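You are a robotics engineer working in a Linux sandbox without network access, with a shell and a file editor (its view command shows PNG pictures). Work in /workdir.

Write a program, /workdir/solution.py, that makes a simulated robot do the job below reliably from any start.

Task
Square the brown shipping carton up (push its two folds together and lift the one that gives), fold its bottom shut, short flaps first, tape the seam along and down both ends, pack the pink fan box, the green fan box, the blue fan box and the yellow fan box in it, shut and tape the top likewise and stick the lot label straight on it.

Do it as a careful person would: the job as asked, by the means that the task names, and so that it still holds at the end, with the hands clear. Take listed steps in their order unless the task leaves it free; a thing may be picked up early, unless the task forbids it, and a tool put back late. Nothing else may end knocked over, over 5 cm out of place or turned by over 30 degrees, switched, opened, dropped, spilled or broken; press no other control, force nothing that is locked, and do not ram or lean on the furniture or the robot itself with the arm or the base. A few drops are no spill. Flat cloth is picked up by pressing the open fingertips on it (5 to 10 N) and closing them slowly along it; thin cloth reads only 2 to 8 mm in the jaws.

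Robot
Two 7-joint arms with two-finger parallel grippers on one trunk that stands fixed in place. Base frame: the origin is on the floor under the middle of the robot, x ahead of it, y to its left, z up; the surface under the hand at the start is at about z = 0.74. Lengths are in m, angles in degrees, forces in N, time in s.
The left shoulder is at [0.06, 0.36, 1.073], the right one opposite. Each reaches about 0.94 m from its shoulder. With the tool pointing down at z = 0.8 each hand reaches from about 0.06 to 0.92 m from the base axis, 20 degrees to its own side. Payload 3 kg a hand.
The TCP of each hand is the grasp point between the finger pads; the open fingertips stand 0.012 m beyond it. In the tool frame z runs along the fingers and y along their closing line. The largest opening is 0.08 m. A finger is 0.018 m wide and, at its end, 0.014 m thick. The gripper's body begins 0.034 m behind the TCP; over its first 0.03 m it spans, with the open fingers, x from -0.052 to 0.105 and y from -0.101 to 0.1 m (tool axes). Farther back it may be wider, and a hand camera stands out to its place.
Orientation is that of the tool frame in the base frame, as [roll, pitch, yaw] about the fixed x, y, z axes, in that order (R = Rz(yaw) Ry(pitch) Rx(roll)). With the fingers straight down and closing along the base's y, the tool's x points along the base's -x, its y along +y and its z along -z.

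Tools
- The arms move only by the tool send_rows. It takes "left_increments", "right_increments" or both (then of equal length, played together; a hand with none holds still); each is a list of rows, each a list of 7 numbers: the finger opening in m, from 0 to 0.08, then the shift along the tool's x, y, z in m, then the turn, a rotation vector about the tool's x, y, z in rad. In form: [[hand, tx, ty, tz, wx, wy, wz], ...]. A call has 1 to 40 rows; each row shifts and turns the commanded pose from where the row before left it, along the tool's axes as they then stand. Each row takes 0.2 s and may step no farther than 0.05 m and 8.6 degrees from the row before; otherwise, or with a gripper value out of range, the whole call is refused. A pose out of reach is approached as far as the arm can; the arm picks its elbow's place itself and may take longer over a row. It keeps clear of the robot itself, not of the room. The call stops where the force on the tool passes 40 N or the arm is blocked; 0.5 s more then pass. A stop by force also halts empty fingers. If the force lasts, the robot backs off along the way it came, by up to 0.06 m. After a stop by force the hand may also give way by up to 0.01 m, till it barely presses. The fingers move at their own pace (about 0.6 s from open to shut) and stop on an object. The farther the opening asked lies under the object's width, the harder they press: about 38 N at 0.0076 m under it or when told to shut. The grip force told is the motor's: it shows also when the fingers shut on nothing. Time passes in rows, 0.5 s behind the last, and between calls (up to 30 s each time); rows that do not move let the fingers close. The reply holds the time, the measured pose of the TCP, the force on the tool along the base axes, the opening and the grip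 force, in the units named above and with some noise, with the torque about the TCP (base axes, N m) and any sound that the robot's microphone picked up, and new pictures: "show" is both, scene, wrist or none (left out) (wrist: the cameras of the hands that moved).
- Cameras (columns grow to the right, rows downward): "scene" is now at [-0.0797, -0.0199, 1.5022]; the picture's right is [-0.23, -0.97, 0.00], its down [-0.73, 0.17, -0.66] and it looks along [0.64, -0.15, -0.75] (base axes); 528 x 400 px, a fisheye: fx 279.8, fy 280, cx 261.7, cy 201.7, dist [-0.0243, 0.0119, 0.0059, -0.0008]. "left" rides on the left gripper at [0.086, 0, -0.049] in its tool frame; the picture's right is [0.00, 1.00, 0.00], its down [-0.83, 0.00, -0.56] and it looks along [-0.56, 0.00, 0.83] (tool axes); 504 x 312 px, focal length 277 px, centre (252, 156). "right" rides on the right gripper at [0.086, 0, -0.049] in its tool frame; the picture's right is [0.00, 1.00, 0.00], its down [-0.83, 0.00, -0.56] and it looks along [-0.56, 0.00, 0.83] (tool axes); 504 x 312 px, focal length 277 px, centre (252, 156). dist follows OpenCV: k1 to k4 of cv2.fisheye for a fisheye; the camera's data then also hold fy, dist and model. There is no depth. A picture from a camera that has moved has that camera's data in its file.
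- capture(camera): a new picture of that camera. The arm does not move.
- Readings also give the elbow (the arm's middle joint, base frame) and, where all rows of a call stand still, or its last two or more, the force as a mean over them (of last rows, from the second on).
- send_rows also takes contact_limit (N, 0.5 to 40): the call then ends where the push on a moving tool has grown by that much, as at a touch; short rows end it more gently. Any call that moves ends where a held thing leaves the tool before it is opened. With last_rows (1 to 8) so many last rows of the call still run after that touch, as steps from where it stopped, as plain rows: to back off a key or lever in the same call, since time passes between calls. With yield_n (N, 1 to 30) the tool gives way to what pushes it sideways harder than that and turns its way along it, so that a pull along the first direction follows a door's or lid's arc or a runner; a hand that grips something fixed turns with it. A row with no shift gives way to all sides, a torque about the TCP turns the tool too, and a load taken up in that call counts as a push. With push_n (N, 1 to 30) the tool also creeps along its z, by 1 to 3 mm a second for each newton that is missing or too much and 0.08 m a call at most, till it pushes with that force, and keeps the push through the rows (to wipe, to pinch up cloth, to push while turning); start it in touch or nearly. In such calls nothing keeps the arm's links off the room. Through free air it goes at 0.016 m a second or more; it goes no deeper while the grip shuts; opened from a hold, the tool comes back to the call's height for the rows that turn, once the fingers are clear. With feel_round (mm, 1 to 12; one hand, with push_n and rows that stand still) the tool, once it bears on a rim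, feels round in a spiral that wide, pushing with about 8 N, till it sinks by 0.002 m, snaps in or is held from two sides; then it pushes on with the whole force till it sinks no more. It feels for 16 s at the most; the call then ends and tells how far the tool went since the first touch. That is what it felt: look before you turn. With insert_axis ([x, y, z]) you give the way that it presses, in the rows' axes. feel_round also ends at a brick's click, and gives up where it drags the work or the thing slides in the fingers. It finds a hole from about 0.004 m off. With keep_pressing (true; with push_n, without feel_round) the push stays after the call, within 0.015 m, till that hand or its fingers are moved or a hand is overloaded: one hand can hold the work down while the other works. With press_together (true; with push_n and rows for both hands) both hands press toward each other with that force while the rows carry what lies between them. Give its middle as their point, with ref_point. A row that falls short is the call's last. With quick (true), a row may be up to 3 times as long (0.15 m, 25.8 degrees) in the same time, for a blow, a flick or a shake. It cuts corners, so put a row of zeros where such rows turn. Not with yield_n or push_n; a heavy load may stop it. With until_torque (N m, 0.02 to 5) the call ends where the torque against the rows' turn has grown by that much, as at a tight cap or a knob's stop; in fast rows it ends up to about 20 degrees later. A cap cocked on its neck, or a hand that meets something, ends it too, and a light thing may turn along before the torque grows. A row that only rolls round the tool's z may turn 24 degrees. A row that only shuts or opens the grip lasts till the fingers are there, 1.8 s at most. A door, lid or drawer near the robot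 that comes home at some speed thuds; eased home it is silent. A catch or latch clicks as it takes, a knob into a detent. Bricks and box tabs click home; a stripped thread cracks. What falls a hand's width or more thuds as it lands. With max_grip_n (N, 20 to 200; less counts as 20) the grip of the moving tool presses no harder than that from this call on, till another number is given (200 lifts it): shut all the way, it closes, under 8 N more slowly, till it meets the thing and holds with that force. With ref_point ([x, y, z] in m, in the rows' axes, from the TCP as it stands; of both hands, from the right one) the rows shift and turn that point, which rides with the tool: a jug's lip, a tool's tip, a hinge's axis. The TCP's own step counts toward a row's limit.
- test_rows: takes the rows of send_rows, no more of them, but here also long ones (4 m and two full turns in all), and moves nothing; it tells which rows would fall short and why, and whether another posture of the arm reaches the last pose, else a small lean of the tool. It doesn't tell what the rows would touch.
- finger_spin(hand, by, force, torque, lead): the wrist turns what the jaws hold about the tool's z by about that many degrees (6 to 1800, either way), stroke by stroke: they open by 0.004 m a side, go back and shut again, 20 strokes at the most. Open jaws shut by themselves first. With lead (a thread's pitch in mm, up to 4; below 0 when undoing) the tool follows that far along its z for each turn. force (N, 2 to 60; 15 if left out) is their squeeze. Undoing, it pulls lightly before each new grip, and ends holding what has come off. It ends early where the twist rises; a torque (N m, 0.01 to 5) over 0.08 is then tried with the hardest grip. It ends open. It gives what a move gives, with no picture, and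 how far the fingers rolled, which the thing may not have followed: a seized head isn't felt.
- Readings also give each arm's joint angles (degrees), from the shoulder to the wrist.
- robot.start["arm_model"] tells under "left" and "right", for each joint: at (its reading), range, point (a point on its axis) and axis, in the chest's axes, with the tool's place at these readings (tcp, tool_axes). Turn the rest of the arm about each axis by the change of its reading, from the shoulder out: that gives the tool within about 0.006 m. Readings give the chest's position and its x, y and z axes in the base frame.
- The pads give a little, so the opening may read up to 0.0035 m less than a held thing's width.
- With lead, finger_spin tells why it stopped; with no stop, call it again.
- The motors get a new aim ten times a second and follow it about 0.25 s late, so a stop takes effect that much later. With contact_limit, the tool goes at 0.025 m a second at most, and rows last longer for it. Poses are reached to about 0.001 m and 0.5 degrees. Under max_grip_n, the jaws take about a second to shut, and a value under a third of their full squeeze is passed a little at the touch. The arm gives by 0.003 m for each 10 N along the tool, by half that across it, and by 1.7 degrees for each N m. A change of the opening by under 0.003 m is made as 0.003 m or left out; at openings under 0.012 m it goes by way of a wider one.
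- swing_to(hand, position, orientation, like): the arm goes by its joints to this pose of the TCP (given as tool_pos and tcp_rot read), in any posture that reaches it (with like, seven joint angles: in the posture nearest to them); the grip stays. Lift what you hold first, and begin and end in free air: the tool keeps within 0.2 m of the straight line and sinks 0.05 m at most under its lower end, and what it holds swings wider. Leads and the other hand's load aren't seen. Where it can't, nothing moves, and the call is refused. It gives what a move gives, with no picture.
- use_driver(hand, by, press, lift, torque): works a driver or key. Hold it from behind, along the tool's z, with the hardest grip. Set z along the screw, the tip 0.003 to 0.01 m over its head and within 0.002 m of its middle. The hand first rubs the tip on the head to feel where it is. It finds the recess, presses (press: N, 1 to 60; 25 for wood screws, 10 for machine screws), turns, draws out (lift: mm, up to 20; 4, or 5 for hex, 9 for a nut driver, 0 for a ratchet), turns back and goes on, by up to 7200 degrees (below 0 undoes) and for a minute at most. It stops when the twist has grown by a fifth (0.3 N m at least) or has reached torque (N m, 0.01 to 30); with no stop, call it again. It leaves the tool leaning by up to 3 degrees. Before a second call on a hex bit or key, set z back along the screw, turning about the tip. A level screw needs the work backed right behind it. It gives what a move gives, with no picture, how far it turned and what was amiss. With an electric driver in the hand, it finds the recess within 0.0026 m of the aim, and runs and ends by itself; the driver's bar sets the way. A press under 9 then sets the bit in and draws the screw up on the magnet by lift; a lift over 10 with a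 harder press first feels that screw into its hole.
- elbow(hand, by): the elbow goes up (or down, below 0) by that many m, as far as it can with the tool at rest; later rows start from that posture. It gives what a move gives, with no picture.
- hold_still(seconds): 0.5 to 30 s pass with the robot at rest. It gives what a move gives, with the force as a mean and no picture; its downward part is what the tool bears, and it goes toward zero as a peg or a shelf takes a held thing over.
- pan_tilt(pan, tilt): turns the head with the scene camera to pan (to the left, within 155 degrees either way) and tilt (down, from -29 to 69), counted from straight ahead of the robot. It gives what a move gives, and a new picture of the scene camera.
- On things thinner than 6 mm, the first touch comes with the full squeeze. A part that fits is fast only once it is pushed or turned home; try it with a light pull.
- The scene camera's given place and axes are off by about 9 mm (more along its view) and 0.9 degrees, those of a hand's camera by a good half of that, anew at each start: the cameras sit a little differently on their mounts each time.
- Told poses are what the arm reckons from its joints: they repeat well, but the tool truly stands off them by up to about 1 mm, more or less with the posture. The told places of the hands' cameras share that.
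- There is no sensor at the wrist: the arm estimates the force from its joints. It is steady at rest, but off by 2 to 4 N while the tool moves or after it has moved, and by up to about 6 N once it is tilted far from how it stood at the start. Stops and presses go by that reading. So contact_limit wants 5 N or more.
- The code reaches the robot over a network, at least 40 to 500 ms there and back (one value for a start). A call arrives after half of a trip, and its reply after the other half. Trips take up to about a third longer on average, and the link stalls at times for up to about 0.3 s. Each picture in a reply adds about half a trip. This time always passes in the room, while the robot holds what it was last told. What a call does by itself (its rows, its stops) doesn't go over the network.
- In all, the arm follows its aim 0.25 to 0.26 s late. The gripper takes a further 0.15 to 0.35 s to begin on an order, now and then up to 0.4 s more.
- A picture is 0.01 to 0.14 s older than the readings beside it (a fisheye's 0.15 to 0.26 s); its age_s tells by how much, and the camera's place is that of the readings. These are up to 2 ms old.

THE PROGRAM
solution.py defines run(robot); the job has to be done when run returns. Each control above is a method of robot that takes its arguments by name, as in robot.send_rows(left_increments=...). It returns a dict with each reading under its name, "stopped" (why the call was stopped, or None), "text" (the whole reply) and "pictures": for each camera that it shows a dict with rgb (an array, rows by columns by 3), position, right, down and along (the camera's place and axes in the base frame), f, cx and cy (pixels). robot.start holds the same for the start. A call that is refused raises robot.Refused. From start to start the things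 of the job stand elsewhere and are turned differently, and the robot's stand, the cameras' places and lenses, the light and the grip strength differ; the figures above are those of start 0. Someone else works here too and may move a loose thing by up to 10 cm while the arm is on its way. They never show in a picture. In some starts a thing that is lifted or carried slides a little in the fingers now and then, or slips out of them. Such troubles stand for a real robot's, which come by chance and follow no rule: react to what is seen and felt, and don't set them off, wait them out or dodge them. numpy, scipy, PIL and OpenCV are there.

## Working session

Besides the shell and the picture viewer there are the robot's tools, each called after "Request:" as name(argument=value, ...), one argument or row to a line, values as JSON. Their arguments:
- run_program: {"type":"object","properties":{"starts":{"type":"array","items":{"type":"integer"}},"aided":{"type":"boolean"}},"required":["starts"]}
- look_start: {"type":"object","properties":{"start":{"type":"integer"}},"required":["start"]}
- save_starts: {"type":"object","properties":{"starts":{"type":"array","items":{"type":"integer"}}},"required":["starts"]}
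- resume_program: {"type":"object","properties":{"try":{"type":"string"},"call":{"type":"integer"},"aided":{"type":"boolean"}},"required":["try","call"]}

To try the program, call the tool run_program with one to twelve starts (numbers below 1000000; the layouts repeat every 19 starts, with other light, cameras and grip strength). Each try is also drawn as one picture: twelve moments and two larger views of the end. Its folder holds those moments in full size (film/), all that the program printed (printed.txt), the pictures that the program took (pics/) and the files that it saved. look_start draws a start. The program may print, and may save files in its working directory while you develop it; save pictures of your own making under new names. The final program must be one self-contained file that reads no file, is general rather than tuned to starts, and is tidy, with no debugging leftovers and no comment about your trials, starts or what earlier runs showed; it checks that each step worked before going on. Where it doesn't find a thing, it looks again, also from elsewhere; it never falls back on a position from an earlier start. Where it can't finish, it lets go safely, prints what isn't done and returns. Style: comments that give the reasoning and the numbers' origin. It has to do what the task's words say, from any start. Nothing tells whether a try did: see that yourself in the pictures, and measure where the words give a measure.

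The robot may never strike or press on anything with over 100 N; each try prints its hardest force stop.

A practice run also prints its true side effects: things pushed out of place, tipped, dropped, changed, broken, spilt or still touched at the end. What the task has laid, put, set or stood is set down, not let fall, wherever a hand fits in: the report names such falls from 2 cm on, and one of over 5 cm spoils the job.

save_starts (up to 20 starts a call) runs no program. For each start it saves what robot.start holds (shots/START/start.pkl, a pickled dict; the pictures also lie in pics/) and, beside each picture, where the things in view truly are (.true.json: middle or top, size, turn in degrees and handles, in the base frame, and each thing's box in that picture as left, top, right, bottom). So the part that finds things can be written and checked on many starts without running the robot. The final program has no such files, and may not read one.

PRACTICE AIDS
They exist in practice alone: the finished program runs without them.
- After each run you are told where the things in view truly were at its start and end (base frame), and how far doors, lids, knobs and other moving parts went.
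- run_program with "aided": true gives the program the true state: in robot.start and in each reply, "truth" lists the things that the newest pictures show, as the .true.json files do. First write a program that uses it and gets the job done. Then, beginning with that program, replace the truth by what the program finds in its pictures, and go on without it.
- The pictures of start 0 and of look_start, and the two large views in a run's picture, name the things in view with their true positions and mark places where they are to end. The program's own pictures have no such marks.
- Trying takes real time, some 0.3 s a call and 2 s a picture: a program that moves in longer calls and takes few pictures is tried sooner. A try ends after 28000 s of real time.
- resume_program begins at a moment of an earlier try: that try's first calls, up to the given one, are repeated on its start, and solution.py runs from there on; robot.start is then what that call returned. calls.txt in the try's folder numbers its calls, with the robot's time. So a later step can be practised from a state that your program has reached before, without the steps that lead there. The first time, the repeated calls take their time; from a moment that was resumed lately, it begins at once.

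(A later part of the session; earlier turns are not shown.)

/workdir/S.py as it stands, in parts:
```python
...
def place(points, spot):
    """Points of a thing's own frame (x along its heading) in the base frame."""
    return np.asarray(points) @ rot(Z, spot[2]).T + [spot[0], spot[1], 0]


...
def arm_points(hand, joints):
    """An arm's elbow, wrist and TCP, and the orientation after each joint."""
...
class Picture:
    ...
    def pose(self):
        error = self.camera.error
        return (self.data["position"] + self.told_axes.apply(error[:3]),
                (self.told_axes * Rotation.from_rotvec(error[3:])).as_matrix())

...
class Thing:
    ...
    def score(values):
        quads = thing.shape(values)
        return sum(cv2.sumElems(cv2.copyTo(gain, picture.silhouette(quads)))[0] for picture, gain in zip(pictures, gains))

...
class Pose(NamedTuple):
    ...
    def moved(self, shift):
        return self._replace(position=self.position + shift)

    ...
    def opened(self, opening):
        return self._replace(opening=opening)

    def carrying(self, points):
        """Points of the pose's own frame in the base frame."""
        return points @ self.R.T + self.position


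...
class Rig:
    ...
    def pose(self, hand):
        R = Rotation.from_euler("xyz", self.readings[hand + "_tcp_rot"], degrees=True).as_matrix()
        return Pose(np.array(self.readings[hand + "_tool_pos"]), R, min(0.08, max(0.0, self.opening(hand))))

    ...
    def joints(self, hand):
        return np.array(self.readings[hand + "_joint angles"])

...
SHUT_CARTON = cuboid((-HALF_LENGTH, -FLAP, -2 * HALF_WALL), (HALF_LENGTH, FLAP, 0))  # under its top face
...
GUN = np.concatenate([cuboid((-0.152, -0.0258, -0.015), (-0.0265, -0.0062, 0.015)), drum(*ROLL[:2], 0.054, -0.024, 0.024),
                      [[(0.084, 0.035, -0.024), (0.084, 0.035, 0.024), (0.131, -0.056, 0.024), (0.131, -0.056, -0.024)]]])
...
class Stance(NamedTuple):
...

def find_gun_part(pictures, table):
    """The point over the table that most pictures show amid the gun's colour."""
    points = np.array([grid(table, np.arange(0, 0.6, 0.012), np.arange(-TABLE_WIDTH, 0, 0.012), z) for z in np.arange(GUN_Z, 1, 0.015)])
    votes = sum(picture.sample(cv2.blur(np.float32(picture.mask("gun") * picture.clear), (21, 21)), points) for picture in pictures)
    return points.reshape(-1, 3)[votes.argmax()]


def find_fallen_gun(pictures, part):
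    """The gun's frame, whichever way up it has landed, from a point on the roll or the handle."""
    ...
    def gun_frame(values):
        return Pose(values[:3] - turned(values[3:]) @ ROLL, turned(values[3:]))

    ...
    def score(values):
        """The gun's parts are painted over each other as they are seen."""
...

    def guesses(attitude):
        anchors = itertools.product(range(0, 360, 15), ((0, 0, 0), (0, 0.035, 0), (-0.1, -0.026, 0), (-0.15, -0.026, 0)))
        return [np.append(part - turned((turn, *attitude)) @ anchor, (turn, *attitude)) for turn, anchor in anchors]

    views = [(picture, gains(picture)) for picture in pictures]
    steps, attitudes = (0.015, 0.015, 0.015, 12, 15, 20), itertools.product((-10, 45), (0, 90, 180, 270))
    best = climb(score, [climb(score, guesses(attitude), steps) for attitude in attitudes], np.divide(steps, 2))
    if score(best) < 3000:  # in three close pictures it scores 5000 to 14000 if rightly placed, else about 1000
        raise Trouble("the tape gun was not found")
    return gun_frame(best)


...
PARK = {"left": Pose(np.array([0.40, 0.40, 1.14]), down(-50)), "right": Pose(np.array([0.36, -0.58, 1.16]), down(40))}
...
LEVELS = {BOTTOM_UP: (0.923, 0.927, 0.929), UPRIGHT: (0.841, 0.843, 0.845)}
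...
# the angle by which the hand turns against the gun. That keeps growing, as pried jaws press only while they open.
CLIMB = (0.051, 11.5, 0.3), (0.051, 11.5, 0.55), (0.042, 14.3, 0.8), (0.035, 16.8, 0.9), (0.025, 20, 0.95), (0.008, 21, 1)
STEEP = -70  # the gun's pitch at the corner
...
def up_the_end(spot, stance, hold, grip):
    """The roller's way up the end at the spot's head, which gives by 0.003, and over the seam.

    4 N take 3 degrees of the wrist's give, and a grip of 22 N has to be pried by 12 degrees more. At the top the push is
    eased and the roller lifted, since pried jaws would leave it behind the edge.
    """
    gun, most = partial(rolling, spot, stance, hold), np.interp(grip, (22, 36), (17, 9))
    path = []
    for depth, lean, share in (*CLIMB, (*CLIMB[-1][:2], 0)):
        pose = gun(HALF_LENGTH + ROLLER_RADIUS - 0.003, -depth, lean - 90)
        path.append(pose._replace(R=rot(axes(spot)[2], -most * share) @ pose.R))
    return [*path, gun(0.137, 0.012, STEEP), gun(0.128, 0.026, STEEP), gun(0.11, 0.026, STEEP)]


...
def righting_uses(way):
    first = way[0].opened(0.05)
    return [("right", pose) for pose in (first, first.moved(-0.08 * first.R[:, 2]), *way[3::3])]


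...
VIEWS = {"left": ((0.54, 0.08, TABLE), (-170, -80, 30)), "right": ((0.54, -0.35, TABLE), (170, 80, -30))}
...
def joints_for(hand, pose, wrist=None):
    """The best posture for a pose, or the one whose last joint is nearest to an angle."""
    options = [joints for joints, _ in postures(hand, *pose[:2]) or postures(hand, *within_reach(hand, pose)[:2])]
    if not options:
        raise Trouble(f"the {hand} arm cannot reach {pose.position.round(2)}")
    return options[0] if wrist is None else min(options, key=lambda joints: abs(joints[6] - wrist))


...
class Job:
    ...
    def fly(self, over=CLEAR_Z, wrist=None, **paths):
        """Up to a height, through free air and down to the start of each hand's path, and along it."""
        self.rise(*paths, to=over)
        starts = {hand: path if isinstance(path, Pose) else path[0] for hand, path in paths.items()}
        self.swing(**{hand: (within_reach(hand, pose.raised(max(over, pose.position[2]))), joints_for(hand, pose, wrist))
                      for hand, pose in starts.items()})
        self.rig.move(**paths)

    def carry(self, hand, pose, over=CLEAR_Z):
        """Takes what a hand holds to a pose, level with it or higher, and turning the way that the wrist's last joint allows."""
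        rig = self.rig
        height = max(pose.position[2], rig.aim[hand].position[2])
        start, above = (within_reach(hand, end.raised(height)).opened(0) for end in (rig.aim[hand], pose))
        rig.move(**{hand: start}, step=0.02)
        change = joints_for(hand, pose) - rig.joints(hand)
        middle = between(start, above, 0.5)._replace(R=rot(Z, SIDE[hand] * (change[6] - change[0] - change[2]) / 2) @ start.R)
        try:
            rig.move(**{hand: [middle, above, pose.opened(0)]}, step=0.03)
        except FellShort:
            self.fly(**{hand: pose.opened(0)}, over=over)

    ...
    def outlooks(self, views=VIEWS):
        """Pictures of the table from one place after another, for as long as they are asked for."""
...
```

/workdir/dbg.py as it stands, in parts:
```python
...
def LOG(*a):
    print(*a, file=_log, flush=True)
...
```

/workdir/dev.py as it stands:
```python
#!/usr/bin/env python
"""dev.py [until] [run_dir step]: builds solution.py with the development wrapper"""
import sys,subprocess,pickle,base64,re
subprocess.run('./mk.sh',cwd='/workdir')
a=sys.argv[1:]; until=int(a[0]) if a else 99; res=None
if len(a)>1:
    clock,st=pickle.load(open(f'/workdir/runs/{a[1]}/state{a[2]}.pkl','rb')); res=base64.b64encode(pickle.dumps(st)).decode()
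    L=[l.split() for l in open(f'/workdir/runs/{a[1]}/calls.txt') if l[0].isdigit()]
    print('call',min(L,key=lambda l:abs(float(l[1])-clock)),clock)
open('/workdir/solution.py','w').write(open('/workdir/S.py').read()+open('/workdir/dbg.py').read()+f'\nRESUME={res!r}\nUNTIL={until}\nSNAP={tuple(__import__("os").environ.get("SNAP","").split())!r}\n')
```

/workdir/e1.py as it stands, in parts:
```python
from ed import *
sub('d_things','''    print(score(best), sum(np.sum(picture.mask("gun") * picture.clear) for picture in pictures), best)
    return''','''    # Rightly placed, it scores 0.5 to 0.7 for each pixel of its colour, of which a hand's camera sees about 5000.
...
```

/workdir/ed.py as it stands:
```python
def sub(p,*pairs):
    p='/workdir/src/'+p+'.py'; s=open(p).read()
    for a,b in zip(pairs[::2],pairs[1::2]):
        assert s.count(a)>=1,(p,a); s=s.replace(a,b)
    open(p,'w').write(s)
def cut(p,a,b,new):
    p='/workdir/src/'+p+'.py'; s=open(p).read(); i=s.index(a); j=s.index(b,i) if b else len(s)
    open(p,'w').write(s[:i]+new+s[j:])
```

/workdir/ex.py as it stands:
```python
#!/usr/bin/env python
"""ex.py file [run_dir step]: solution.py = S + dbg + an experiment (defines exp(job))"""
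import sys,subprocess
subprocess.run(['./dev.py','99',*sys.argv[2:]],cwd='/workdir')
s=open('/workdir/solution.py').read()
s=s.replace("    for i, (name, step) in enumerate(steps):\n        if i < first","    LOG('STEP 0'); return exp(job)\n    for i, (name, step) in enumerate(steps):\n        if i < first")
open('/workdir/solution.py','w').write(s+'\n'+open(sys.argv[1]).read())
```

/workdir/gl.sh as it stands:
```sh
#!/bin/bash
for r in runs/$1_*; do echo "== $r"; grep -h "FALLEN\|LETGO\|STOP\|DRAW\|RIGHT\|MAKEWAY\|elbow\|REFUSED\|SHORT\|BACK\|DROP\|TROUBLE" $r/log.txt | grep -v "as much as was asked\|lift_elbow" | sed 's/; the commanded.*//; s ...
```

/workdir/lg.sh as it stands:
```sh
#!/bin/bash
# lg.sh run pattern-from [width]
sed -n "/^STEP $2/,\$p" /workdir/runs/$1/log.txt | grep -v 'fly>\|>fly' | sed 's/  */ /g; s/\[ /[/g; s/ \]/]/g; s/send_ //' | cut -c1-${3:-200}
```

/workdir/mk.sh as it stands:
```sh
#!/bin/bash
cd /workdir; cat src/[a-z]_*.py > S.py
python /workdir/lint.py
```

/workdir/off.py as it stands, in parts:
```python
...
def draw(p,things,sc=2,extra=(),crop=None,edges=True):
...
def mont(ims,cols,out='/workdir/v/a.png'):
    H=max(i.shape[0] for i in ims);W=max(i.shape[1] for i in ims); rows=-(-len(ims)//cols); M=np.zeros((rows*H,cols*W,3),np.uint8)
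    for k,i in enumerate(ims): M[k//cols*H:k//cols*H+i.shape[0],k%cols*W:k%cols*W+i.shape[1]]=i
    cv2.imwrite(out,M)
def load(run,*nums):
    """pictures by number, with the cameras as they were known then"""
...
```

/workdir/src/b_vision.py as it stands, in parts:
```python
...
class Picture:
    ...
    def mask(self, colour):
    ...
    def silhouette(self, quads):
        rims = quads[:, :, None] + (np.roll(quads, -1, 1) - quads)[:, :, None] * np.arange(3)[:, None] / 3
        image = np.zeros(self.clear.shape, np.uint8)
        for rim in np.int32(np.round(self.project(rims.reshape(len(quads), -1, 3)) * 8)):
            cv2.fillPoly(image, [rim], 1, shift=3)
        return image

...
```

```bash
cd /workdir && sed -n 86,92p src/b_vision.py; python3 - <<'E'
from ed import *
sub('d_things','''def find_gun_part(pictures, table):''','''def without_tape(pictures, spot, top):
    """The tape on the carton is as orange as the gun's roll, so all but red is hidden along it."""
    band = place(SHUT_CARTON * [1, 0.4, 1] + Z * top, spot)
    for picture in pictures:
        picture.clear[(picture.silhouette(band) > 0) & ~picture.mask("red")] = 0
    return pictures


def find_gun_part(pictures, table):''')
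sub('g_job','''        rig = self.rig
        for _ in range(8):
            part = find_gun_part(list(self.outlooks()), self.table)
            pictures = list(self.outlooks({"right": (part, (-70, 10, 90))}))
''','''        def look(views):
            return without_tape(list(self.outlooks(views)), self.carton, LEVELS[self.stance][2])

        for _ in range(8):
            pictures = look({"right": (find_gun_part(look(VIEWS), self.table), (-70, 10, 90))})
''')
sub('e_poses','''CLIMB = (0.051, 11.5, 0.3), (0.051, 11.5, 0.55), (0.042, 14.3, 0.8), (0.035, 16.8, 0.9), (0.025, 20, 0.95), (0.008, 21, 1)''',
'''CLIMB = (0.051, 11.5, 0.3), (0.051, 11.5, 0.6), (0.042, 14.3, 0.85), (0.035, 16.8, 0.92), (0.025, 20, 0.97), (0.008, 21, 1)''',
'np.interp(grip, (22, 36), (17, 9))','np.interp(grip, (21, 25, 36), (22, 16, 9))',
'a grip of 22 N has to be pried by 12 degrees more','a grip of 21 N has to be pried by 17 degrees more')
E
./mk.sh; cat > k85.py <<'E'
from off import *
import re
ims=[]
for run,n in (('119_start61',126),('119_start63',61),('119_start64',63)):
    st=pickle.load(open(f'runs/{run}/state5.pkl','rb'))[1][1]; table=st['table']
    L=open(f'runs/{run}/log.txt').read()
    k=[k for k in re.finditer(r"FIT card \['p(\d+)_s\w*', 'p(\d+)_l\w*', 'p(\d+)_r\w*'\] \[\s*(\S+)\s+(\S+)\s+(\S+)",L) if int(k[1])<n][-1]
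    spot=np.array(list(map(float,k.groups()[3:])))
    A=without_tape(load(run,*range(n-7,n)),spot,0.929); B=without_tape(load(run,*range(n,n+4)),spot,0.929)
    print(run,spot,find_gun_part(A,table),find_gun_part(B,table))
    g=find_fallen_gun(B,find_gun_part(B,table)); print(g.position,g.R[:,0],g.R[:,2])
    class T:
        colour='dark'
        def quads(s): return g.carrying(GUN)
    ims+=[draw(p,[T()],0.8) for p in B]
mont(ims,4)
E
python3 k85.py
```

```text
    def silhouette(self, quads):
        rims = quads[:, :, None] + (np.roll(quads, -1, 1) - quads)[:, :, None] * np.arange(3)[:, None] / 3
        image = np.zeros(self.clear.shape, np.uint8)
        for rim in np.int32(np.round(self.project(rims.reshape(len(quads), -1, 3)) * 8)):
            cv2.fillPoly(image, [rim], 1, shift=3)
        return image

119_start61 [ 0.4821 -0.1877 80.4169] [ 0.572 -0.422  0.799] [ 0.572 -0.422  0.784]Traceback (most recent call last):
  File "/workdir/k85.py", line 11, in <module>
    g=find_fallen_gun(B,find_gun_part(B,table)); print(g.position,g.R[:,0],g.R[:,2])
  File "/workdir/S.py", line 779, in find_fallen_gun
    raise Trouble("the tape gun was not found")
S.Trouble: the tape gun was not found
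```

```bash
cd /workdir && cat k79.py | head -30; python3 - <<'E'
from ed import *
sub('d_things','''    if score(best) < 3000:  # in three close pictures it scores 5000 to 14000 if rightly placed, else about 1000
''','''    area = sum(np.sum(picture.silhouette(gun_frame(best).carrying(GUN)) * picture.clear) for picture in pictures)
    print("SCORE", score(best), area, score(best) / area)
    if score(best) < 0:
''')
E
./mk.sh; python3 k85.py
```

```text
from off import *
import time,S
S.DEBUG=True
for run,n0 in (('110_start25',18),('110_start25',29),('111_start25',52),('111_start25',98)):
    st=pickle.load(open(sorted(glob.glob(f'runs/{run.replace("110","106").replace("111","106")}/state5.pkl')+glob.glob(f'runs/{run}/state*.pkl'))[0],'rb'))[1][1]; table=st['table']
    P=load(run,*range(n0,n0+4)); T={}
    for p in P: T.update(p.truth)
    t=time.process_time(); r=find_gun_part(P,table); G=T['red tape gun']
    try: g=find_fallen_gun(P,r); print(run,n0,g.position-G['centre'],g.carrying(np.array([-0.0915,-0.0172,0]))-G['handles'][0],g.R[:,2].round(2),G['tilt'],round(time.process_time()-t,1))
    except Trouble: print(run,n0,'nf',r,G['centre'])
    try: find_fallen_gun(P,r+[0.1,0.25,0])
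    except Trouble: pass
119_start61 [ 0.4821 -0.1877 80.4169] [ 0.572 -0.422  0.799] [ 0.572 -0.422  0.784]
SCORE 2141.4 9653 0.22183776052457785
[ 0.5453 -0.3722  0.7665] [ 0.9867 -0.1563  0.0436] [ 0.0566  0.0793 -0.9952]
119_start63 [ 0.5852 -0.1764 80.2535] [ 0.578 -0.338  0.769] [ 0.59  -0.362  0.919]
SCORE 441.99994 4574 0.0966331305126462
[ 0.6432 -0.3877  0.7127] [ 0.7815 -0.5678 -0.2588] [0.6038 0.7927 0.0842]
119_start64 [ 0.5266 -0.1429 77.2344] [ 0.584 -0.384  0.784] [ 0.596 -0.384  0.784]
SCORE 4553.4004 14863 0.306358096657808
[ 0.5712 -0.3326  0.7648] [ 0.9631 -0.2581  0.0763] [ 0.0849  0.0224 -0.9961]
```

View /workdir/v/a.png

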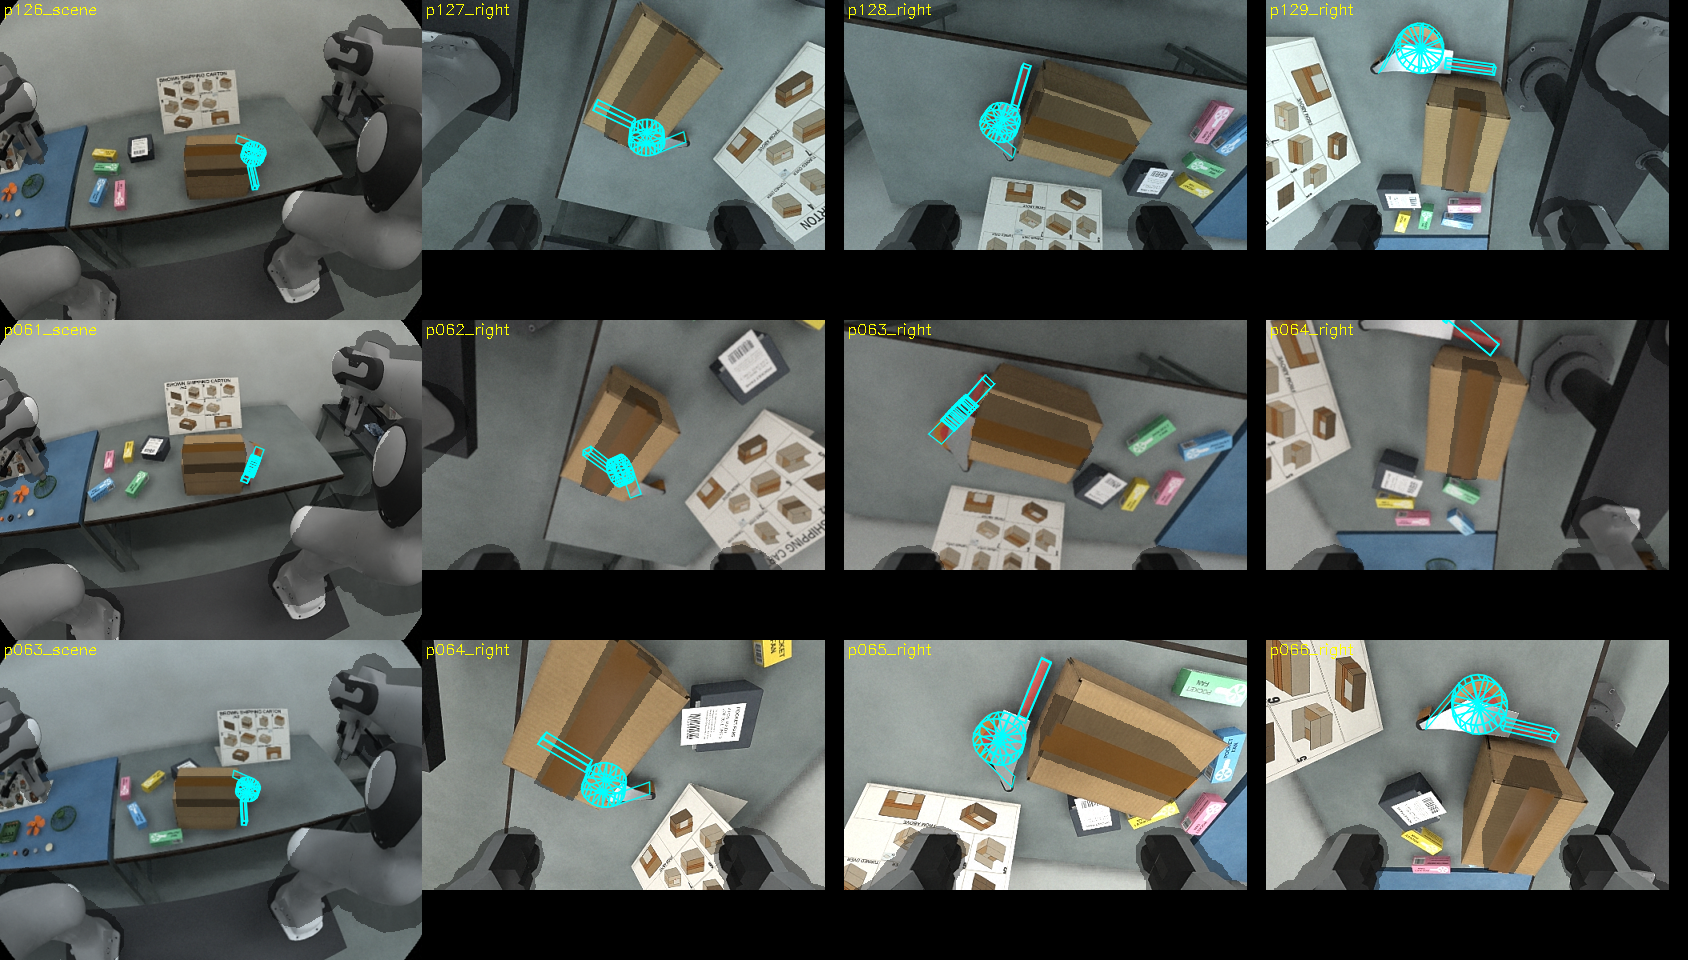

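```bash
cd /workdir && sed -i 's/g=find_fallen_gun(B,find_gun_part(B,table))/import time; t0=time.time(); B=A[-3:]+B; g=find_fallen_gun(B,find_gun_part(A[:4]+B,table)); print(time.time()-t0)/' k85.py && python3 k85.py; python3 k79.py 2>&1 | cut -c1-150
```

```text
119_start61 [ 0.4821 -0.1877 80.4169] [ 0.572 -0.422  0.799] [ 0.572 -0.422  0.784]
SCORE 7552.0 25147 0.3003141527816439
5.843570232391357
[ 0.5434 -0.3722  0.7665] [ 0.9867 -0.1563  0.0436] [ 0.0566  0.0793 -0.9952]
119_start63 [ 0.5852 -0.1764 80.2535] [ 0.578 -0.338  0.769] [ 0.59  -0.362  0.919]
SCORE 7150.5996 25843 0.2766938671738962
6.290963411331177
[ 0.6569 -0.3729  0.7665] [ 0.965  -0.2586  0.0436] [ 0.0534  0.0309 -0.9981]
119_start64 [ 0.5266 -0.1429 77.2344] [ 0.584 -0.384  0.784] [ 0.596 -0.384  0.784]
SCORE 11667.102 32249 0.3617818091258644
6.222433090209961
[ 0.5704 -0.3326  0.7674] [ 0.965  -0.2586  0.0436] [ 0.0421 -0.0113 -0.999 ]
SCORE 8471.1 16744 0.5059185146545031
110_start25 18 [ 0.0012 -0.0017  0.0067] [ 0.0014 -0.0047  0.0066] [0.46 0.89 0.04] 90 3.6
SCORE 1036.4 20881 0.04963363940491655
SCORE 14031.5 16472 0.8518394851869839
110_start25 29 [-0.0011 -0.0008  0.0008] [-0.0018 -0.0029  0.0028] [ 0.01 -0.02  1.  ] 0 3.8
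SCORE -303.1 3657 -0.08288214550273876
SCORE 8704.0 15952 0.5456369107321966
111_start25 52 [ 0.0045 -0.0028  0.0036] [ 0.0094 -0.002  -0.0025] [ 0.63  0.78 -0.  ] 90 4.9
SCORE -309.6 1556 -0.19897172628760645
SCORE 5216.6 15755 0.33110759109211363
111_start25 98 [-0.0009  0.0028 -0.001 ] [0.0013 0.002  0.0018] [ 0.05  0.03 -1.  ] 176 4.2
SCORE 336.99994 14870 0.022663075922316325
```

```bash
cd /workdir && python3 - <<'E'
from ed import *
sub('d_things','''    print("SCORE", score(best), area, score(best) / area)
    if score(best) < 0:
''','''    if score(best) <= 0.18 * area:  # rightly placed it scores 0.27 to 0.85 a pixel, else under 0.1
''')
sub('g_job','''            pictures = look({"right": (find_gun_part(look(VIEWS), self.table), (-70, 10, 90))})
''','''            pictures = look(VIEWS)
            pictures += look({"right": (find_gun_part(pictures, self.table), (-70, 10, 90))})
''','''            first = way[0].opened(0.05)
            self.fly(right=first.moved(-0.08 * first.R[:, 2]))''','''            self.fly(right=way[0].opened(0.05).moved(-0.08 * way[0].R[:, 2]))''')
E
./mk.sh; grep -n "^def peeling" -A22 src/e_poses.py | cut -c1-170; for s in 72 74; do ./lg.sh 119_start$s 15 400 | grep " L \[\|REFUSED\|LETGO" | sed 's/send_ //; s/; the commanded.*//; s/(the readings.*//' | cut -c1-165 | sed -n '1,17p'; echo; done
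```

```text
283:def peeling(label, pulled, opening=0.0):
284-    """Pinches the label 0.015 in from its loose end and peels it at 50 degrees; `pulled` is below 0 on the way in."""
285-    middle, u, _ = axes(label, LABEL_Z + 0.006)
286-    way = u if pulled < 0 else u * (1 - cosd(50)) + Z * sind(50)
287-    return with_label(middle - u * (LABEL_HALF[0] - 0.015) + way * pulled, u, 36 + min(6, max(0, pulled * 400)), opening)
288-
289-
290-LABEL_ACROSS = 0.043  # the middle of the far top flap, where the leaflet shows the label
291-
292-
293-def laying(spot, along, height, opening=0.0):
294-    middle, e, f = axes(spot, LEVELS[UPRIGHT][2] + height)
295-    return with_label(middle + f * LABEL_ACROSS + e * along, -e, 55, opening)
296-
297-
298-def dabbing(spot, along, height):
299-    middle, e, f = axes(spot, LEVELS[UPRIGHT][2] + height)
300-    return tip_at(middle + f * LABEL_ACROSS + e * along, frame(leaning(e, 25), -e), 0.03, EDGE)
 1574.9 rise>glide:1551 L [0.672 -0.031 1.1] F[1 0 0] o0.080 J[30 24 4 85 -11 59 35] 
 1590.3 peel_label>drag:1800 L [0.593 -0.103 0.866] F[-1 2 0] o0.000 J[33 36 8 106 -12 19 -172] R [0.561 -0.278 0.865] F[0 1 2] o0.000 J[0 14 9 136 -4 30 -68] 
 1592.2 peel_label>drag:1801 L [0.594 -0.103 0.86] F[-2 3 8] o0.000 J[33 37 8 106 -12 18 -172] R [0.56 -0.278 0.857] F[-3 1 5] o0.000 J[0 15 8 136 -4 29 -68] 
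 1601.2 peel_label>drag:1802 L [0.593 0.21 0.859] F[-1 -6 6] o0.000 J[12 18 2 139 -8 2 -173] R [0.559 0.034 0.856] F[0 -3 2] o0.000 J[26 32 14 108 -11 41 -34] 
 1603.5 peel_label>drag:1802 L [0.593 0.266 0.859] F[1 -4 6] o0.000 J[6 17 3 142 -8 1 -174] R [0.558 0.089 0.856] F[1 -3 2] o0.000 J[30 37 14 99 -12 45 -31] 
 1605.0 peel_label>drag:1803 L [0.593 0.268 0.881] F[0 1 0] o0.000 J[4 14 4 142 -7 4 -174] R [0.558 0.09 0.88] F[-1 1 -1] o0.000 J[29 35 14 99 -11 48 -31] 
 1607.1 rise>glide:1551 L [0.593 0.268 1.1] F[0 2 -1] o0.000 J[4 -12 5 134 2 38 -181] R [0.557 0.088 1.101] F[0 1 -2] o0.000 J[28 22 17 86 -6 74 -34] 
 1631.2 stick_label>peel_label:2324 L [0.747 -0.034 0.857] F[0 3 -3] o0.040 J[26 50 5 84 -103 23 -153] STOP stopped in row 3 (left hand): the force on the tool chang
LETGO run_path>.Touched: a move ended early (stopped in row 3 (left hand): the force on the tool changed by as much as was asked
 1632.9 attempt>let_go:1593 L [0.722 -0.032 0.885] F[0 2 -2] o0.040 J[26 43 5 92 -104 24 -151] 
 1634.9 rise>glide:1551 L [0.721 -0.032 1.1] F[-2 2 -1] o0.040 J[21 24 12 96 -72 27 -187] 
 REFUSED swing_to the robot refused a call (it found no way there; nothing moved)
 REFUSED swing_to the robot refused a call (it found no way there; nothing moved)
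 REFUSED swing_to the robot refused a call (it found no way there; nothing moved)
 REFUSED swing_to the robot refused a call (it found no way there; nothing moved)
 REFUSED swing_to the robot refused a call (it found no way there; nothing moved)
 REFUSED swing_to the robot refused a call (it found no way there; nothing moved)

 1436.2 rise>glide:1551 L [0.615 0.06 1.1] F[1 1 -2] o0.080 J[25 6 4 111 -1 48 3] 
 1450.0 peel_label>drag:1800 L [0.54 -0.095 0.866] F[0 2 -1] o0.000 J[30 31 12 116 -20 15 -165] R [0.506 -0.268 0.864] F[0 1 0] o0.000 J[9 7 2 146 0 27 -68] 
 1451.8 peel_label>drag:1801 L [0.541 -0.094 0.859] F[-1 2 4] o0.000 J[30 32 12 116 -21 14 -165] R [0.506 -0.268 0.857] F[-1 0 4] o0.000 J[9 8 2 146 -1 26 -68] 
 1453.8 peel_label>drag:1802 L [0.56 -0.134 0.859] F[-2 6 5] o0.000 J[32 37 12 106 -19 19 -167] R [0.526 -0.306 0.857] F[-2 6 6] o0.000 J[6 10 1 144 0 26 -74] 
 1455.2 peel_label>drag:1803 L [0.56 -0.135 0.881] F[1 2 -2] o0.000 J[31 35 13 106 -18 21 -167] R [0.525 -0.309 0.879] F[0 1 -1] o0.000 J[6 6 0 144 0 30 -74] 
 1457.2 rise>glide:1551 L [0.561 -0.135 1.1] F[0 1 -3] o0.000 J[26 17 21 99 -9 45 -175] R [0.525 -0.309 1.101] F[1 0 -1] o0.000 J[6 -15 0 131 0 64 -74] 
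 1482.3 stick_label>peel_label:2324 L [0.712 0.013 0.828] F[0 2 0] o0.040 J[11 48 17 89 -156 11 -125] 
 1484.7 stick_label>peel_label:2325 L [0.71 0.013 0.832] F[-6 5 7] o0.001 J[11 48 17 90 -157 12 -124] G29 
 1490.7 stick_label>peel_label:2326 L [0.749 -0.005 0.916] F[0 2 -2] o0.000 J[39 53 -26 68 -126 -20 -128] 
 1492.9 stick_label>peel_label:2327 L [0.723 0.008 0.976] F[0 1 -1] o0.000 J[42 42 -28 77 -130 -21 -128] 
 1494.8 rise>glide:1551 L [0.723 0.008 1.078] F[1 2 -2] o0.000 J[38 40 -18 61 -163 -33 -97] SHORT left hand out of reach, approached as far as the arm can row 4 (row
 REFUSED swing_to the robot refused a call (it found no way there; nothing moved)
 REFUSED swing_to the robot refused a call (it found no way there; nothing moved)
 REFUSED swing_to the robot refused a call (it found no way there; nothing moved)
 REFUSED swing_to the robot refused a call (it found no way there; nothing moved)
 REFUSED swing_to the robot refused a call (it found no way there; nothing moved)
 REFUSED swing_to the robot refused a call (it found no way there; nothing moved)
```

```bash
cd /workdir && grep -n "^def postures" -B48 -A32 src/a_base.py | cut -d- -f2- | cut -c1-170
```

```text
    """An upright cylinder, as quads."""
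    rim = [(x + radius * cosd(a), y + radius * sind(a)) for a in range(0, 361, 15)]
    sides = [[(*p, low), (*q, low), (*q, high), (*p, high)] for p, q in zip(rim, rim[1:])]
    caps = [[(x, y, z)] + [(*p, z) for p in rim[i:i + 3]] for i in range(0, 24, 2) for z in (low, high)]
    return np.array(sides + caps)


# ---------------------------------------------------------------- the arms' kinematics
# Link lengths as read from robot.start["arm_model"]. The left arm's readings mirror the right arm's.

SHOULDER = {hand: np.array([0.06, 0.36 * SIDE[hand], 1.073]) for hand in HANDS}
UPPER_ARM, ELBOW_OFFSET, FOREARM, WRIST_OFFSET, TOOL_LENGTH = 0.316, 0.0825, 0.384, 0.088, 0.207
# The elbow's lower limit is raised to 40: the arm is straight at about 27 and has no reserve left there.
LIMITS = np.array([[-164, 164], [-99, 99], [-164, 164], [40, 174], [-164, 164], [-33, 179], [-209, 119]])


def arm_points(hand, joints):
    """An arm's elbow, wrist and TCP, and the orientation after each joint."""
    R, frames = np.eye(3), []
    for i, angle in enumerate(joints):
        R = R @ (rot(Y, angle) if i % 2 else rot(Z, -SIDE[hand] * angle))
        frames.append(R)
    elbow = SHOULDER[hand] + frames[2] @ [ELBOW_OFFSET, 0, UPPER_ARM]
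    wrist = elbow + frames[3] @ [-ELBOW_OFFSET, 0, FOREARM]
    return elbow, wrist, wrist + frames[5] @ [-WRIST_OFFSET, 0, TOOL_LENGTH], frames


def arm_spheres(hand, joints):
    """Spheres (x, y, z, radius) that fill an arm down to its hand."""
    shoulder, (elbow, wrist, tcp, frames) = SHOULDER[hand], arm_points(hand, joints)
    spheres = [(shoulder - Z * d, 0.083) for d in (0, 0.08, 0.16, 0.24, 0.32)]
    spheres += [(shoulder + frames[2][:, 2] * d, 0.073) for d in (0.08, 0.16, 0.24)] + [(elbow, 0.088)]
    spheres += [(wrist - frames[3][:, 2] * d, 0.068) for d in (0.36, 0.29, 0.22, 0.15, 0.08, 0)]
    spheres += [(wrist + frames[4] @ [0, 0.07, -d], 0.048) for d in (0, 0.07, 0.14)]
    spheres += [(tcp - frames[6][:, 2] * d, 0.05) for d in (0.26, 0.21, 0.16, 0.11)]
    return np.array([(*centre, radius) for centre, radius in spheres])


def hand_spheres(position, R, opening):
    """Spheres (x, y, z, radius) that fill a hand: its body, the block and the camera on it, and the fingers."""
    spheres = [(x, y, z, 0.018) for x in (-0.014, 0.014) for y in np.linspace(-0.084, 0.084, 7) for z in (-0.052, -0.082)]
    spheres += [(-0.034, y, -0.062, 0.019) for y in (-0.015, 0.015)] + [(0.048, 0, -0.066, 0.018), (0.084, 0, -0.052, 0.026)]
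    spheres += [(0, side * (opening / 2 + radius), z, radius) for side in (1, -1)
                for z, radius in ((0.004, 0.008), (-0.008, 0.009), (-0.023, 0.012))]
    spheres = np.array(spheres)
    return np.column_stack([position + spheres[:, :3] @ R.T, spheres[:, 3]])


151:def postures(hand, position, R):
    """All joint angles that give a tool pose, the best first, each with its least distance from a limit.

    The last joint is swept through its range; the other six then follow in closed form.
    """
    def dot(a, b):
        return (a * b).sum(-1, keepdims=True)

    sign = -SIDE[hand]
    l1, l2 = math.hypot(UPPER_ARM, ELBOW_OFFSET), math.hypot(FOREARM, ELBOW_OFFSET)
    bend1, bend2 = math.atan2(ELBOW_OFFSET, UPPER_ARM), math.atan2(ELBOW_OFFSET, FOREARM)
    j7 = np.radians(np.tile(np.arange(-207, 119, 3.0), 2))[:, None]
    branch = np.repeat([1, -1], len(j7) // 2)[:, None]
    x6 = np.cos(j7) * R[:, 0] - sign * np.sin(j7) * R[:, 1]
    y6 = np.cross(R[:, 2], x6)
    reach = position - TOOL_LENGTH * R[:, 2] + WRIST_OFFSET * x6 - SHOULDER[hand]
    length = np.sqrt(dot(reach, reach))
    reach = reach / length
    with np.errstate(invalid="ignore", divide="ignore"):
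        j4 = np.pi - np.arccos((l1 ** 2 + l2 ** 2 - length ** 2) / (2 * l1 * l2)) + bend1 + bend2
        slope = np.arccos((l2 ** 2 + length ** 2 - l1 ** 2) / (2 * l2 * length)) + bend2
        across = y6 - reach * dot(y6, reach)
        size = np.sqrt(dot(across, across))
        share = dot(reach, y6) / np.tan(slope) / size
        to_elbow = (share * across + branch * np.sqrt(1 - share ** 2) * np.cross(reach, across)) / size
    z4, y4 = np.cos(slope) * reach - np.sin(slope) * to_elbow, np.cross(to_elbow, reach)
    x4 = np.cross(y4, z4)
    z3 = np.cos(j4) * z4 - np.sin(j4) * x4
    j1, j2 = np.arctan2(z3[:, 1:2], z3[:, :1]), np.arccos(np.clip(z3[:, 2:], -1, 1))
    j3 = np.arctan2(y4[:, 2:], -np.cross(y4, z3)[:, 2:])
    j5, j6 = np.arctan2(-dot(y6, x4), dot(y6, y4)), np.arctan2(-dot(z4, x6), dot(z4, R[:, 2]))
    back = np.pi * (abs(j3) > np.pi / 2)
    q = np.degrees(np.hstack([sign * wrap(j1 + back, 2 * np.pi), np.cos(back) * j2, sign * wrap(j3 + back, 2 * np.pi),
```

```bash
cd /workdir && sed -n 183,200p src/a_base.py | cut -c1-170; grep -n "^def with_label" -A7 src/e_poses.py | cut -c1-170; grep -n "^def plan_labelling" -A22 src/f_plan.py | cut -c1-170; grep -n "def layout" -A12 k35.py | cut -c1-150; for r in runs/119_*; do echo -n "$r "; grep -h "peel_label:2324\|peel_label:2327" $r/log.txt | grep -o "J\[[^]]*\]" | tr -s ' ' | tr '\n' ' '; echo; done
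```

```text
    q = np.degrees(np.hstack([sign * wrap(j1 + back, 2 * np.pi), np.cos(back) * j2, sign * wrap(j3 + back, 2 * np.pi),
                              j4, sign * j5, j6, j7]))
    margin = np.minimum(q - LIMITS[:, 0], LIMITS[:, 1] - q).min(1)
    swivel = np.degrees(np.arcsin(np.minimum(abs(y4[:, 2]), 1)))
    good = np.flatnonzero((margin > 0) & (to_elbow[:, 2] > 0) & (swivel < 55))
    # An upright elbow keeps the arms apart and off the work; nearness to a limit weighs three times as much.
    order = good[np.argsort(swivel[good] + 3 * np.maximum(0, 30 - margin[good]))]
    return list(zip(q[order], margin[order]))


def unlike(joints, other):
    """How much two postures differ. The first and third joints count together: with the upper arm upright they are one."""
    change = joints - other
    return abs(change[0] + change[2]) + abs(change[4:]).sum()


def posture(hand, position, R):
    return next(iter(postures(hand, position, R)), (None, -1))
278:def with_label(tip, direction, slope, opening):
279-    """Fingers along a direction and sloping down, one above and one below the label; the camera is on their right."""
280-    return tip_at(tip, frame(leaning(direction, 90 - slope), np.cross(direction, Z)), opening)
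281-
282-
283-def peeling(label, pulled, opening=0.0):
284-    """Pinches the label 0.015 in from its loose end and peels it at 50 degrees; `pulled` is below 0 on the way in."""
285-    middle, u, _ = axes(label, LABEL_Z + 0.006)
217:def plan_labelling(carton, label, table, blocks):
218-    """The spot nearest to the shut carton at which it leaves the hand room to come at the label."""
219-    def tried(spot):
220-        yield (depth_on(table, spot) - 0.085) / 0.02
221-        yield gap(rims(made_up(UPRIGHT, spot, (90,) * 4).quads()), blocks) / ROOM
222-        if spot is not carton:
223-            yield from trials(drag_uses(carton, spot, LEVELS[UPRIGHT][2]), blocks)
224-        yield from trials([("left", peeling(label, pulled, 0.04)) for pulled in (-0.035, 0)], [carton_block(spot, UPRIGHT, 0.845)], 0.04)
225-        yield from trials([("left", laying(spot, 0.042, 0.18)), ("left", laying(spot, 0.032, 0.035)),
226-                           ("left", laying(spot, 0.09, 0.04)), ("right", dabbing(spot, -0.052, 0))], blocks)
227-
228-    spots = spots_near(carton, table, np.arange(0.105, 0.24, 0.02), np.arange(-0.44, 0.2, 0.02), [carton[2]], 0)
229-    return best_of([carton, *spots], tried, "labelling the carton")
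230-
231-
232-def grip_trials(box, grip, blocks):
233-    pose = on_box(box, grip)
234-    yield from trials([("left", pose), ("left", pose.raised(0.92))], blocks + [box_block(box)], 0.008)
235-    yield gap(rims(place(FAN_BOX, box) + Z * 0.05), blocks) / 0.002  # it may lie under the label
236-
237-
238-def plan_grip(box, grips, blocks):
239-    return best_of(grips, lambda grip: grip_trials(box, grip, blocks), "the fingers at a fan box", least=0.45)
runs/119_start59 J[ 37 52 -1 84 -79 45 -149] J[ 30 38 6 86 -65 48 -169] 
runs/119_start61 
runs/119_start62 J[ 16 47 8 93 -109 31 -143] J[ 8 33 17 96 -81 30 -174] 
runs/119_start63 
runs/119_start64 
runs/119_start65 J[ 46 64 -8 64 -65 42 -162] J[ 40 50 0 67 -56 48 -180] 
runs/119_start66 J[ 40 41 -18 102 -127 17 -116] J[ 41 25 -23 110 -78 8 -172] 
runs/119_start67 J[ 20 52 12 83 -126 17 -145] J[ 14 39 17 91 -80 15 -191] 
runs/119_start70 J[ 43 33 -14 116 -112 29 -122] J[ 38 16 -12 120 -82 24 -160] 
runs/119_start72 J[ 26 50 5 84 -103 23 -153] 
runs/119_start74 J[ 11 48 17 89 -156 11 -125] J[ 42 42 -28 77 -130 -21 -128] 
runs/119_start75 J[ 23 50 6 88 -95 38 -147] J[ 16 36 14 91 -74 40 -172] 
```

```bash
cd /workdir && grep -n "^PARK\|^CLEAR_Z" src/*.py | cut -c1-220; awk '$2>1630 && $2<1640' runs/119_start72/calls.txt | head -8; awk '$2>1490 && $2<1497' runs/119_start74/calls.txt | head -5; cat > x77.py <<'E'
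def exp(job):
    rig=job.rig
    def goj(j):
        j=np.array(j,float); *_,tcp,fr=arm_points('left',j)
        ang=Rotation.from_matrix(fr[6]).as_euler('xyz',degrees=True)
        try: r=rig.robot.swing_to(hand='left',position=tcp.tolist(),orientation=ang.tolist(),like=j.tolist()); rig.readings.update(r); LOG('OK',j.round(),tcp.round(2),rig.joints('left').round()); return True
        except rig.robot.Refused as e: LOG('NO',j.round(),tcp.round(2),str(e)[:80]); return False
    j0=rig.joints('left'); goal=joints_for('left',PARK['left']); LOG('AT',j0,goal.round(),rig.pose('right').position)
    for k in range(7):
        j=j0.copy(); j[k]=goal[k]
        if k>3 and goj(j): goj(j0)
    for share in (1,0.75,0.5,0.35,0.25,0.12):
        if goj(j0+(goal-j0)*share):
            goj(goal); break
E
./ex.py x77.py 119_start72 15
```

```text
src/e_poses.py:7:CLEAR_Z = 1.1  # hands swing about above the leaflet and the carton's tallest stance, both about 1.01
src/e_poses.py:9:PARK = {"left": Pose(np.array([0.40, 0.40, 1.14]), down(-50)), "right": Pose(np.array([0.36, -0.58, 1.16]), down(40))}
655 1631.2 s send_rows
656 1632.9 s send_rows
657 1634.9 s send_rows
658 1639.1 s swing_to
638 1490.7 s send_rows
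639 1492.9 s send_rows
640 1494.8 s send_rows
call ['624', '1562.4', 's', 'send_rows'] 1562.4
```

Request:
resume_program(
  try="119_start72",
  call=657,
  aided=true,
)

```text
start 72: the program ran to its end; ended at 1670 s after 8 calls; force stops 0; side effects: yellow fan box was let fall 3 cm into its place; picture: runs/121_start72/film.png
truly, at the start (base frame, m): pink fan box middle [0.693, -0.043, 0.759], turned -171.0 degrees; brown shipping carton inside top [0.547, -0.259, 0.828], turned -81.0 degrees; green fan box middle [0.694, 0.048, 0.759], turned 2.0 degrees; blue fan box middle [0.597, 0.21, 0.759], turned 145.0 degrees; yellow fan box middle [0.844, 0.184, 0.759], turned 107.0 degrees; lot label middle [0.833, -0.04, 0.815], turned -93.0 degrees; brown shipping carton left bottom flap middle [0.497, -0.232, 0.749], turned to 0.0 degrees (shut 90.0, open 0.0); brown shipping carton front bottom flap middle [0.499, -0.267, 0.742], turned to 0.0 degrees (shut 90.0, open 0.0); brown shipping carton left wall middle [0.586, -0.218, 0.749], turned to 2.0 degrees (shut 90.0, open 0.0); brown shipping carton back bottom flap middle [0.525, -0.435, 0.752], turned to 0.0 degrees (shut 90.0, open 0.0); brown shipping carton back wall middle [0.618, -0.42, 0.752], turned to 178.0 degrees (shut 90.0, open 0.0); brown shipping carton left top flap middle [0.675, -0.204, 0.749], turned to 0.0 degrees (shut 90.0, open 0.0); brown shipping carton front top flap middle [0.684, -0.238, 0.742], turned to 0.0 degrees (shut 90.0, open 0.0); brown shipping carton back top flap middle [0.71, -0.406, 0.752], turned to 0.0 degrees (shut 90.0, open 0.0)
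truly, at the end (base frame, m): brown shipping carton middle [0.656, 0.106, 0.792], turned -115.0 degrees; pink fan box middle [0.535, 0.056, 0.766], turned -27.0 degrees; brown shipping carton inside top [0.577, 0.142, 0.748], turned -115.0 degrees; green fan box middle [0.609, 0.211, 0.766], turned 175.0 degrees; blue fan box middle [0.558, 0.095, 0.766], turned 153.0 degrees; yellow fan box middle [0.58, 0.152, 0.765], turned 167.0 degrees; lot label middle [0.833, -0.04, 0.815], turned -93.0 degrees; brown shipping carton back top flap middle [0.535, 0.156, 0.843], turned to 90.3 degrees (shut 90.0, open 0.0); brown shipping carton left top flap middle [0.61, 0.211, 0.839], turned to 90.0 degrees (shut 90.0, open 0.0); brown shipping carton back wall middle [0.496, 0.174, 0.792], turned to 91.7 degrees (shut 90.0, open 0.0)
truly, parts that move: brown shipping carton left bottom flap turns from 90 (shut) to 0 (open) degrees: 0 at the start, 0 to 151 on the way, 89.7 at the end; brown shipping carton front bottom flap turns from 90 (shut) to 0 (open) degrees: 0 at the start, 0 to 90.4 on the way, 90 at the end; brown shipping carton left wall turns from 90 (shut) to 0 (open) degrees: 2 at the start, 2 to 133.9 on the way, 88.3 at the end; brown shipping carton back bottom flap turns from 90 (shut) to 0 (open) degrees: 0 at the start, 0 to 90.4 on the way, 90 at the end; brown shipping carton back wall turns from 90 (shut) to 0 (open) degrees: 178 at the start, 46.1 to 178 on the way, 91.7 at the end; brown shipping carton left top flap turns from 90 (shut) to 0 (open) degrees: 0 at the start, 0 to 95.7 on the way, 90 at the end; brown shipping carton front top flap turns from 90 (shut) to 0 (open) degrees: 0 at the start, 0 to 90.3 on the way, 90.3 at the end; brown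 shipping carton back top flap turns from 90 (shut) to 0 (open) degrees: 0 at the start, -1.6 to 90.3 on the way, 90.3 at the end
```

Request:
resume_program(
  try="119_start74",
  call=640,
  aided=true,
)

```text
start 74: the program ran to its end; ended at 1523 s after 11 calls; force stops 0; side effects: pk label is still touched; picture: runs/122_start74/film.png
truly, at the start (base frame, m): brown shipping carton middle [0.63, -0.227, 0.742], turned -88.0 degrees; pink fan box middle [0.515, -0.002, 0.759], turned 30.0 degrees; brown shipping carton inside top [0.585, -0.229, 0.828], turned -88.0 degrees; green fan box middle [0.585, 0.135, 0.759], turned -2.0 degrees; blue fan box middle [0.63, 0.252, 0.759], turned 162.0 degrees; yellow fan box middle [0.833, 0.141, 0.759], turned -14.0 degrees; lot label middle [0.761, -0.011, 0.815], turned -116.0 degrees; brown shipping carton left bottom flap middle [0.538, -0.196, 0.749], turned to 0.0 degrees (shut 90.0, open 0.0); brown shipping carton front bottom flap middle [0.536, -0.231, 0.742], turned to 0.0 degrees (shut 90.0, open 0.0); brown shipping carton left wall middle [0.628, -0.192, 0.749], turned to 2.0 degrees (shut 90.0, open 0.0); brown shipping carton back bottom flap middle [0.543, -0.401, 0.752], turned to 0.0 degrees (shut 90.0, open 0.0); brown shipping carton back wall middle [0.636, -0.397, 0.752], turned to 178.0 degrees (shut 90.0, open 0.0); brown shipping carton left top flap middle [0.718, -0.188, 0.749], turned to 0.0 degrees (shut 90.0, open 0.0); brown shipping carton front top flap middle [0.723, -0.223, 0.742], turned to 0.0 degrees (shut 90.0, open 0.0); brown shipping carton back top flap middle [0.73, -0.393, 0.752], turned to 0.0 degrees (shut 90.0, open 0.0)
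truly, at the end (base frame, m): brown shipping carton middle [0.625, -0.238, 0.792], turned -106.0 degrees; pink fan box middle [0.52, -0.304, 0.766], turned 160.0 degrees; green fan box middle [0.576, -0.128, 0.766], turned -11.0 degrees; blue fan box middle [0.54, -0.264, 0.766], turned 160.0 degrees; yellow fan box middle [0.555, -0.193, 0.765], turned 164.0 degrees; lot label middle [0.827, 0.051, 1.222], turned -85.0 degrees
truly, parts that move: brown shipping carton left bottom flap turns from 90 (shut) to 0 (open) degrees: 0 at the start, 0 to 150.2 on the way, 89.7 at the end; brown shipping carton front bottom flap turns from 90 (shut) to 0 (open) degrees: 0 at the start, 0 to 90.3 on the way, 90 at the end; brown shipping carton left wall turns from 90 (shut) to 0 (open) degrees: 2 at the start, 2 to 133.8 on the way, 88.4 at the end; brown shipping carton back bottom flap turns from 90 (shut) to 0 (open) degrees: 0 at the start, 0 to 90.3 on the way, 90 at the end; brown shipping carton back wall turns from 90 (shut) to 0 (open) degrees: 178 at the start, 46.2 to 178 on the way, 91.6 at the end; brown shipping carton left top flap turns from 90 (shut) to 0 (open) degrees: 0 at the start, 0 to 95.4 on the way, 89.9 at the end; brown shipping carton front top flap turns from 90 (shut) to 0 (open) degrees: 0 at the start, 0 to 90.3 on the way, 90.2 at the end; brown shipping carton back top flap turns from 90 (shut) to 0 (open) degrees: 0 at the start, -0.2 to 90.3 on the way, 90.2 at the end
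```

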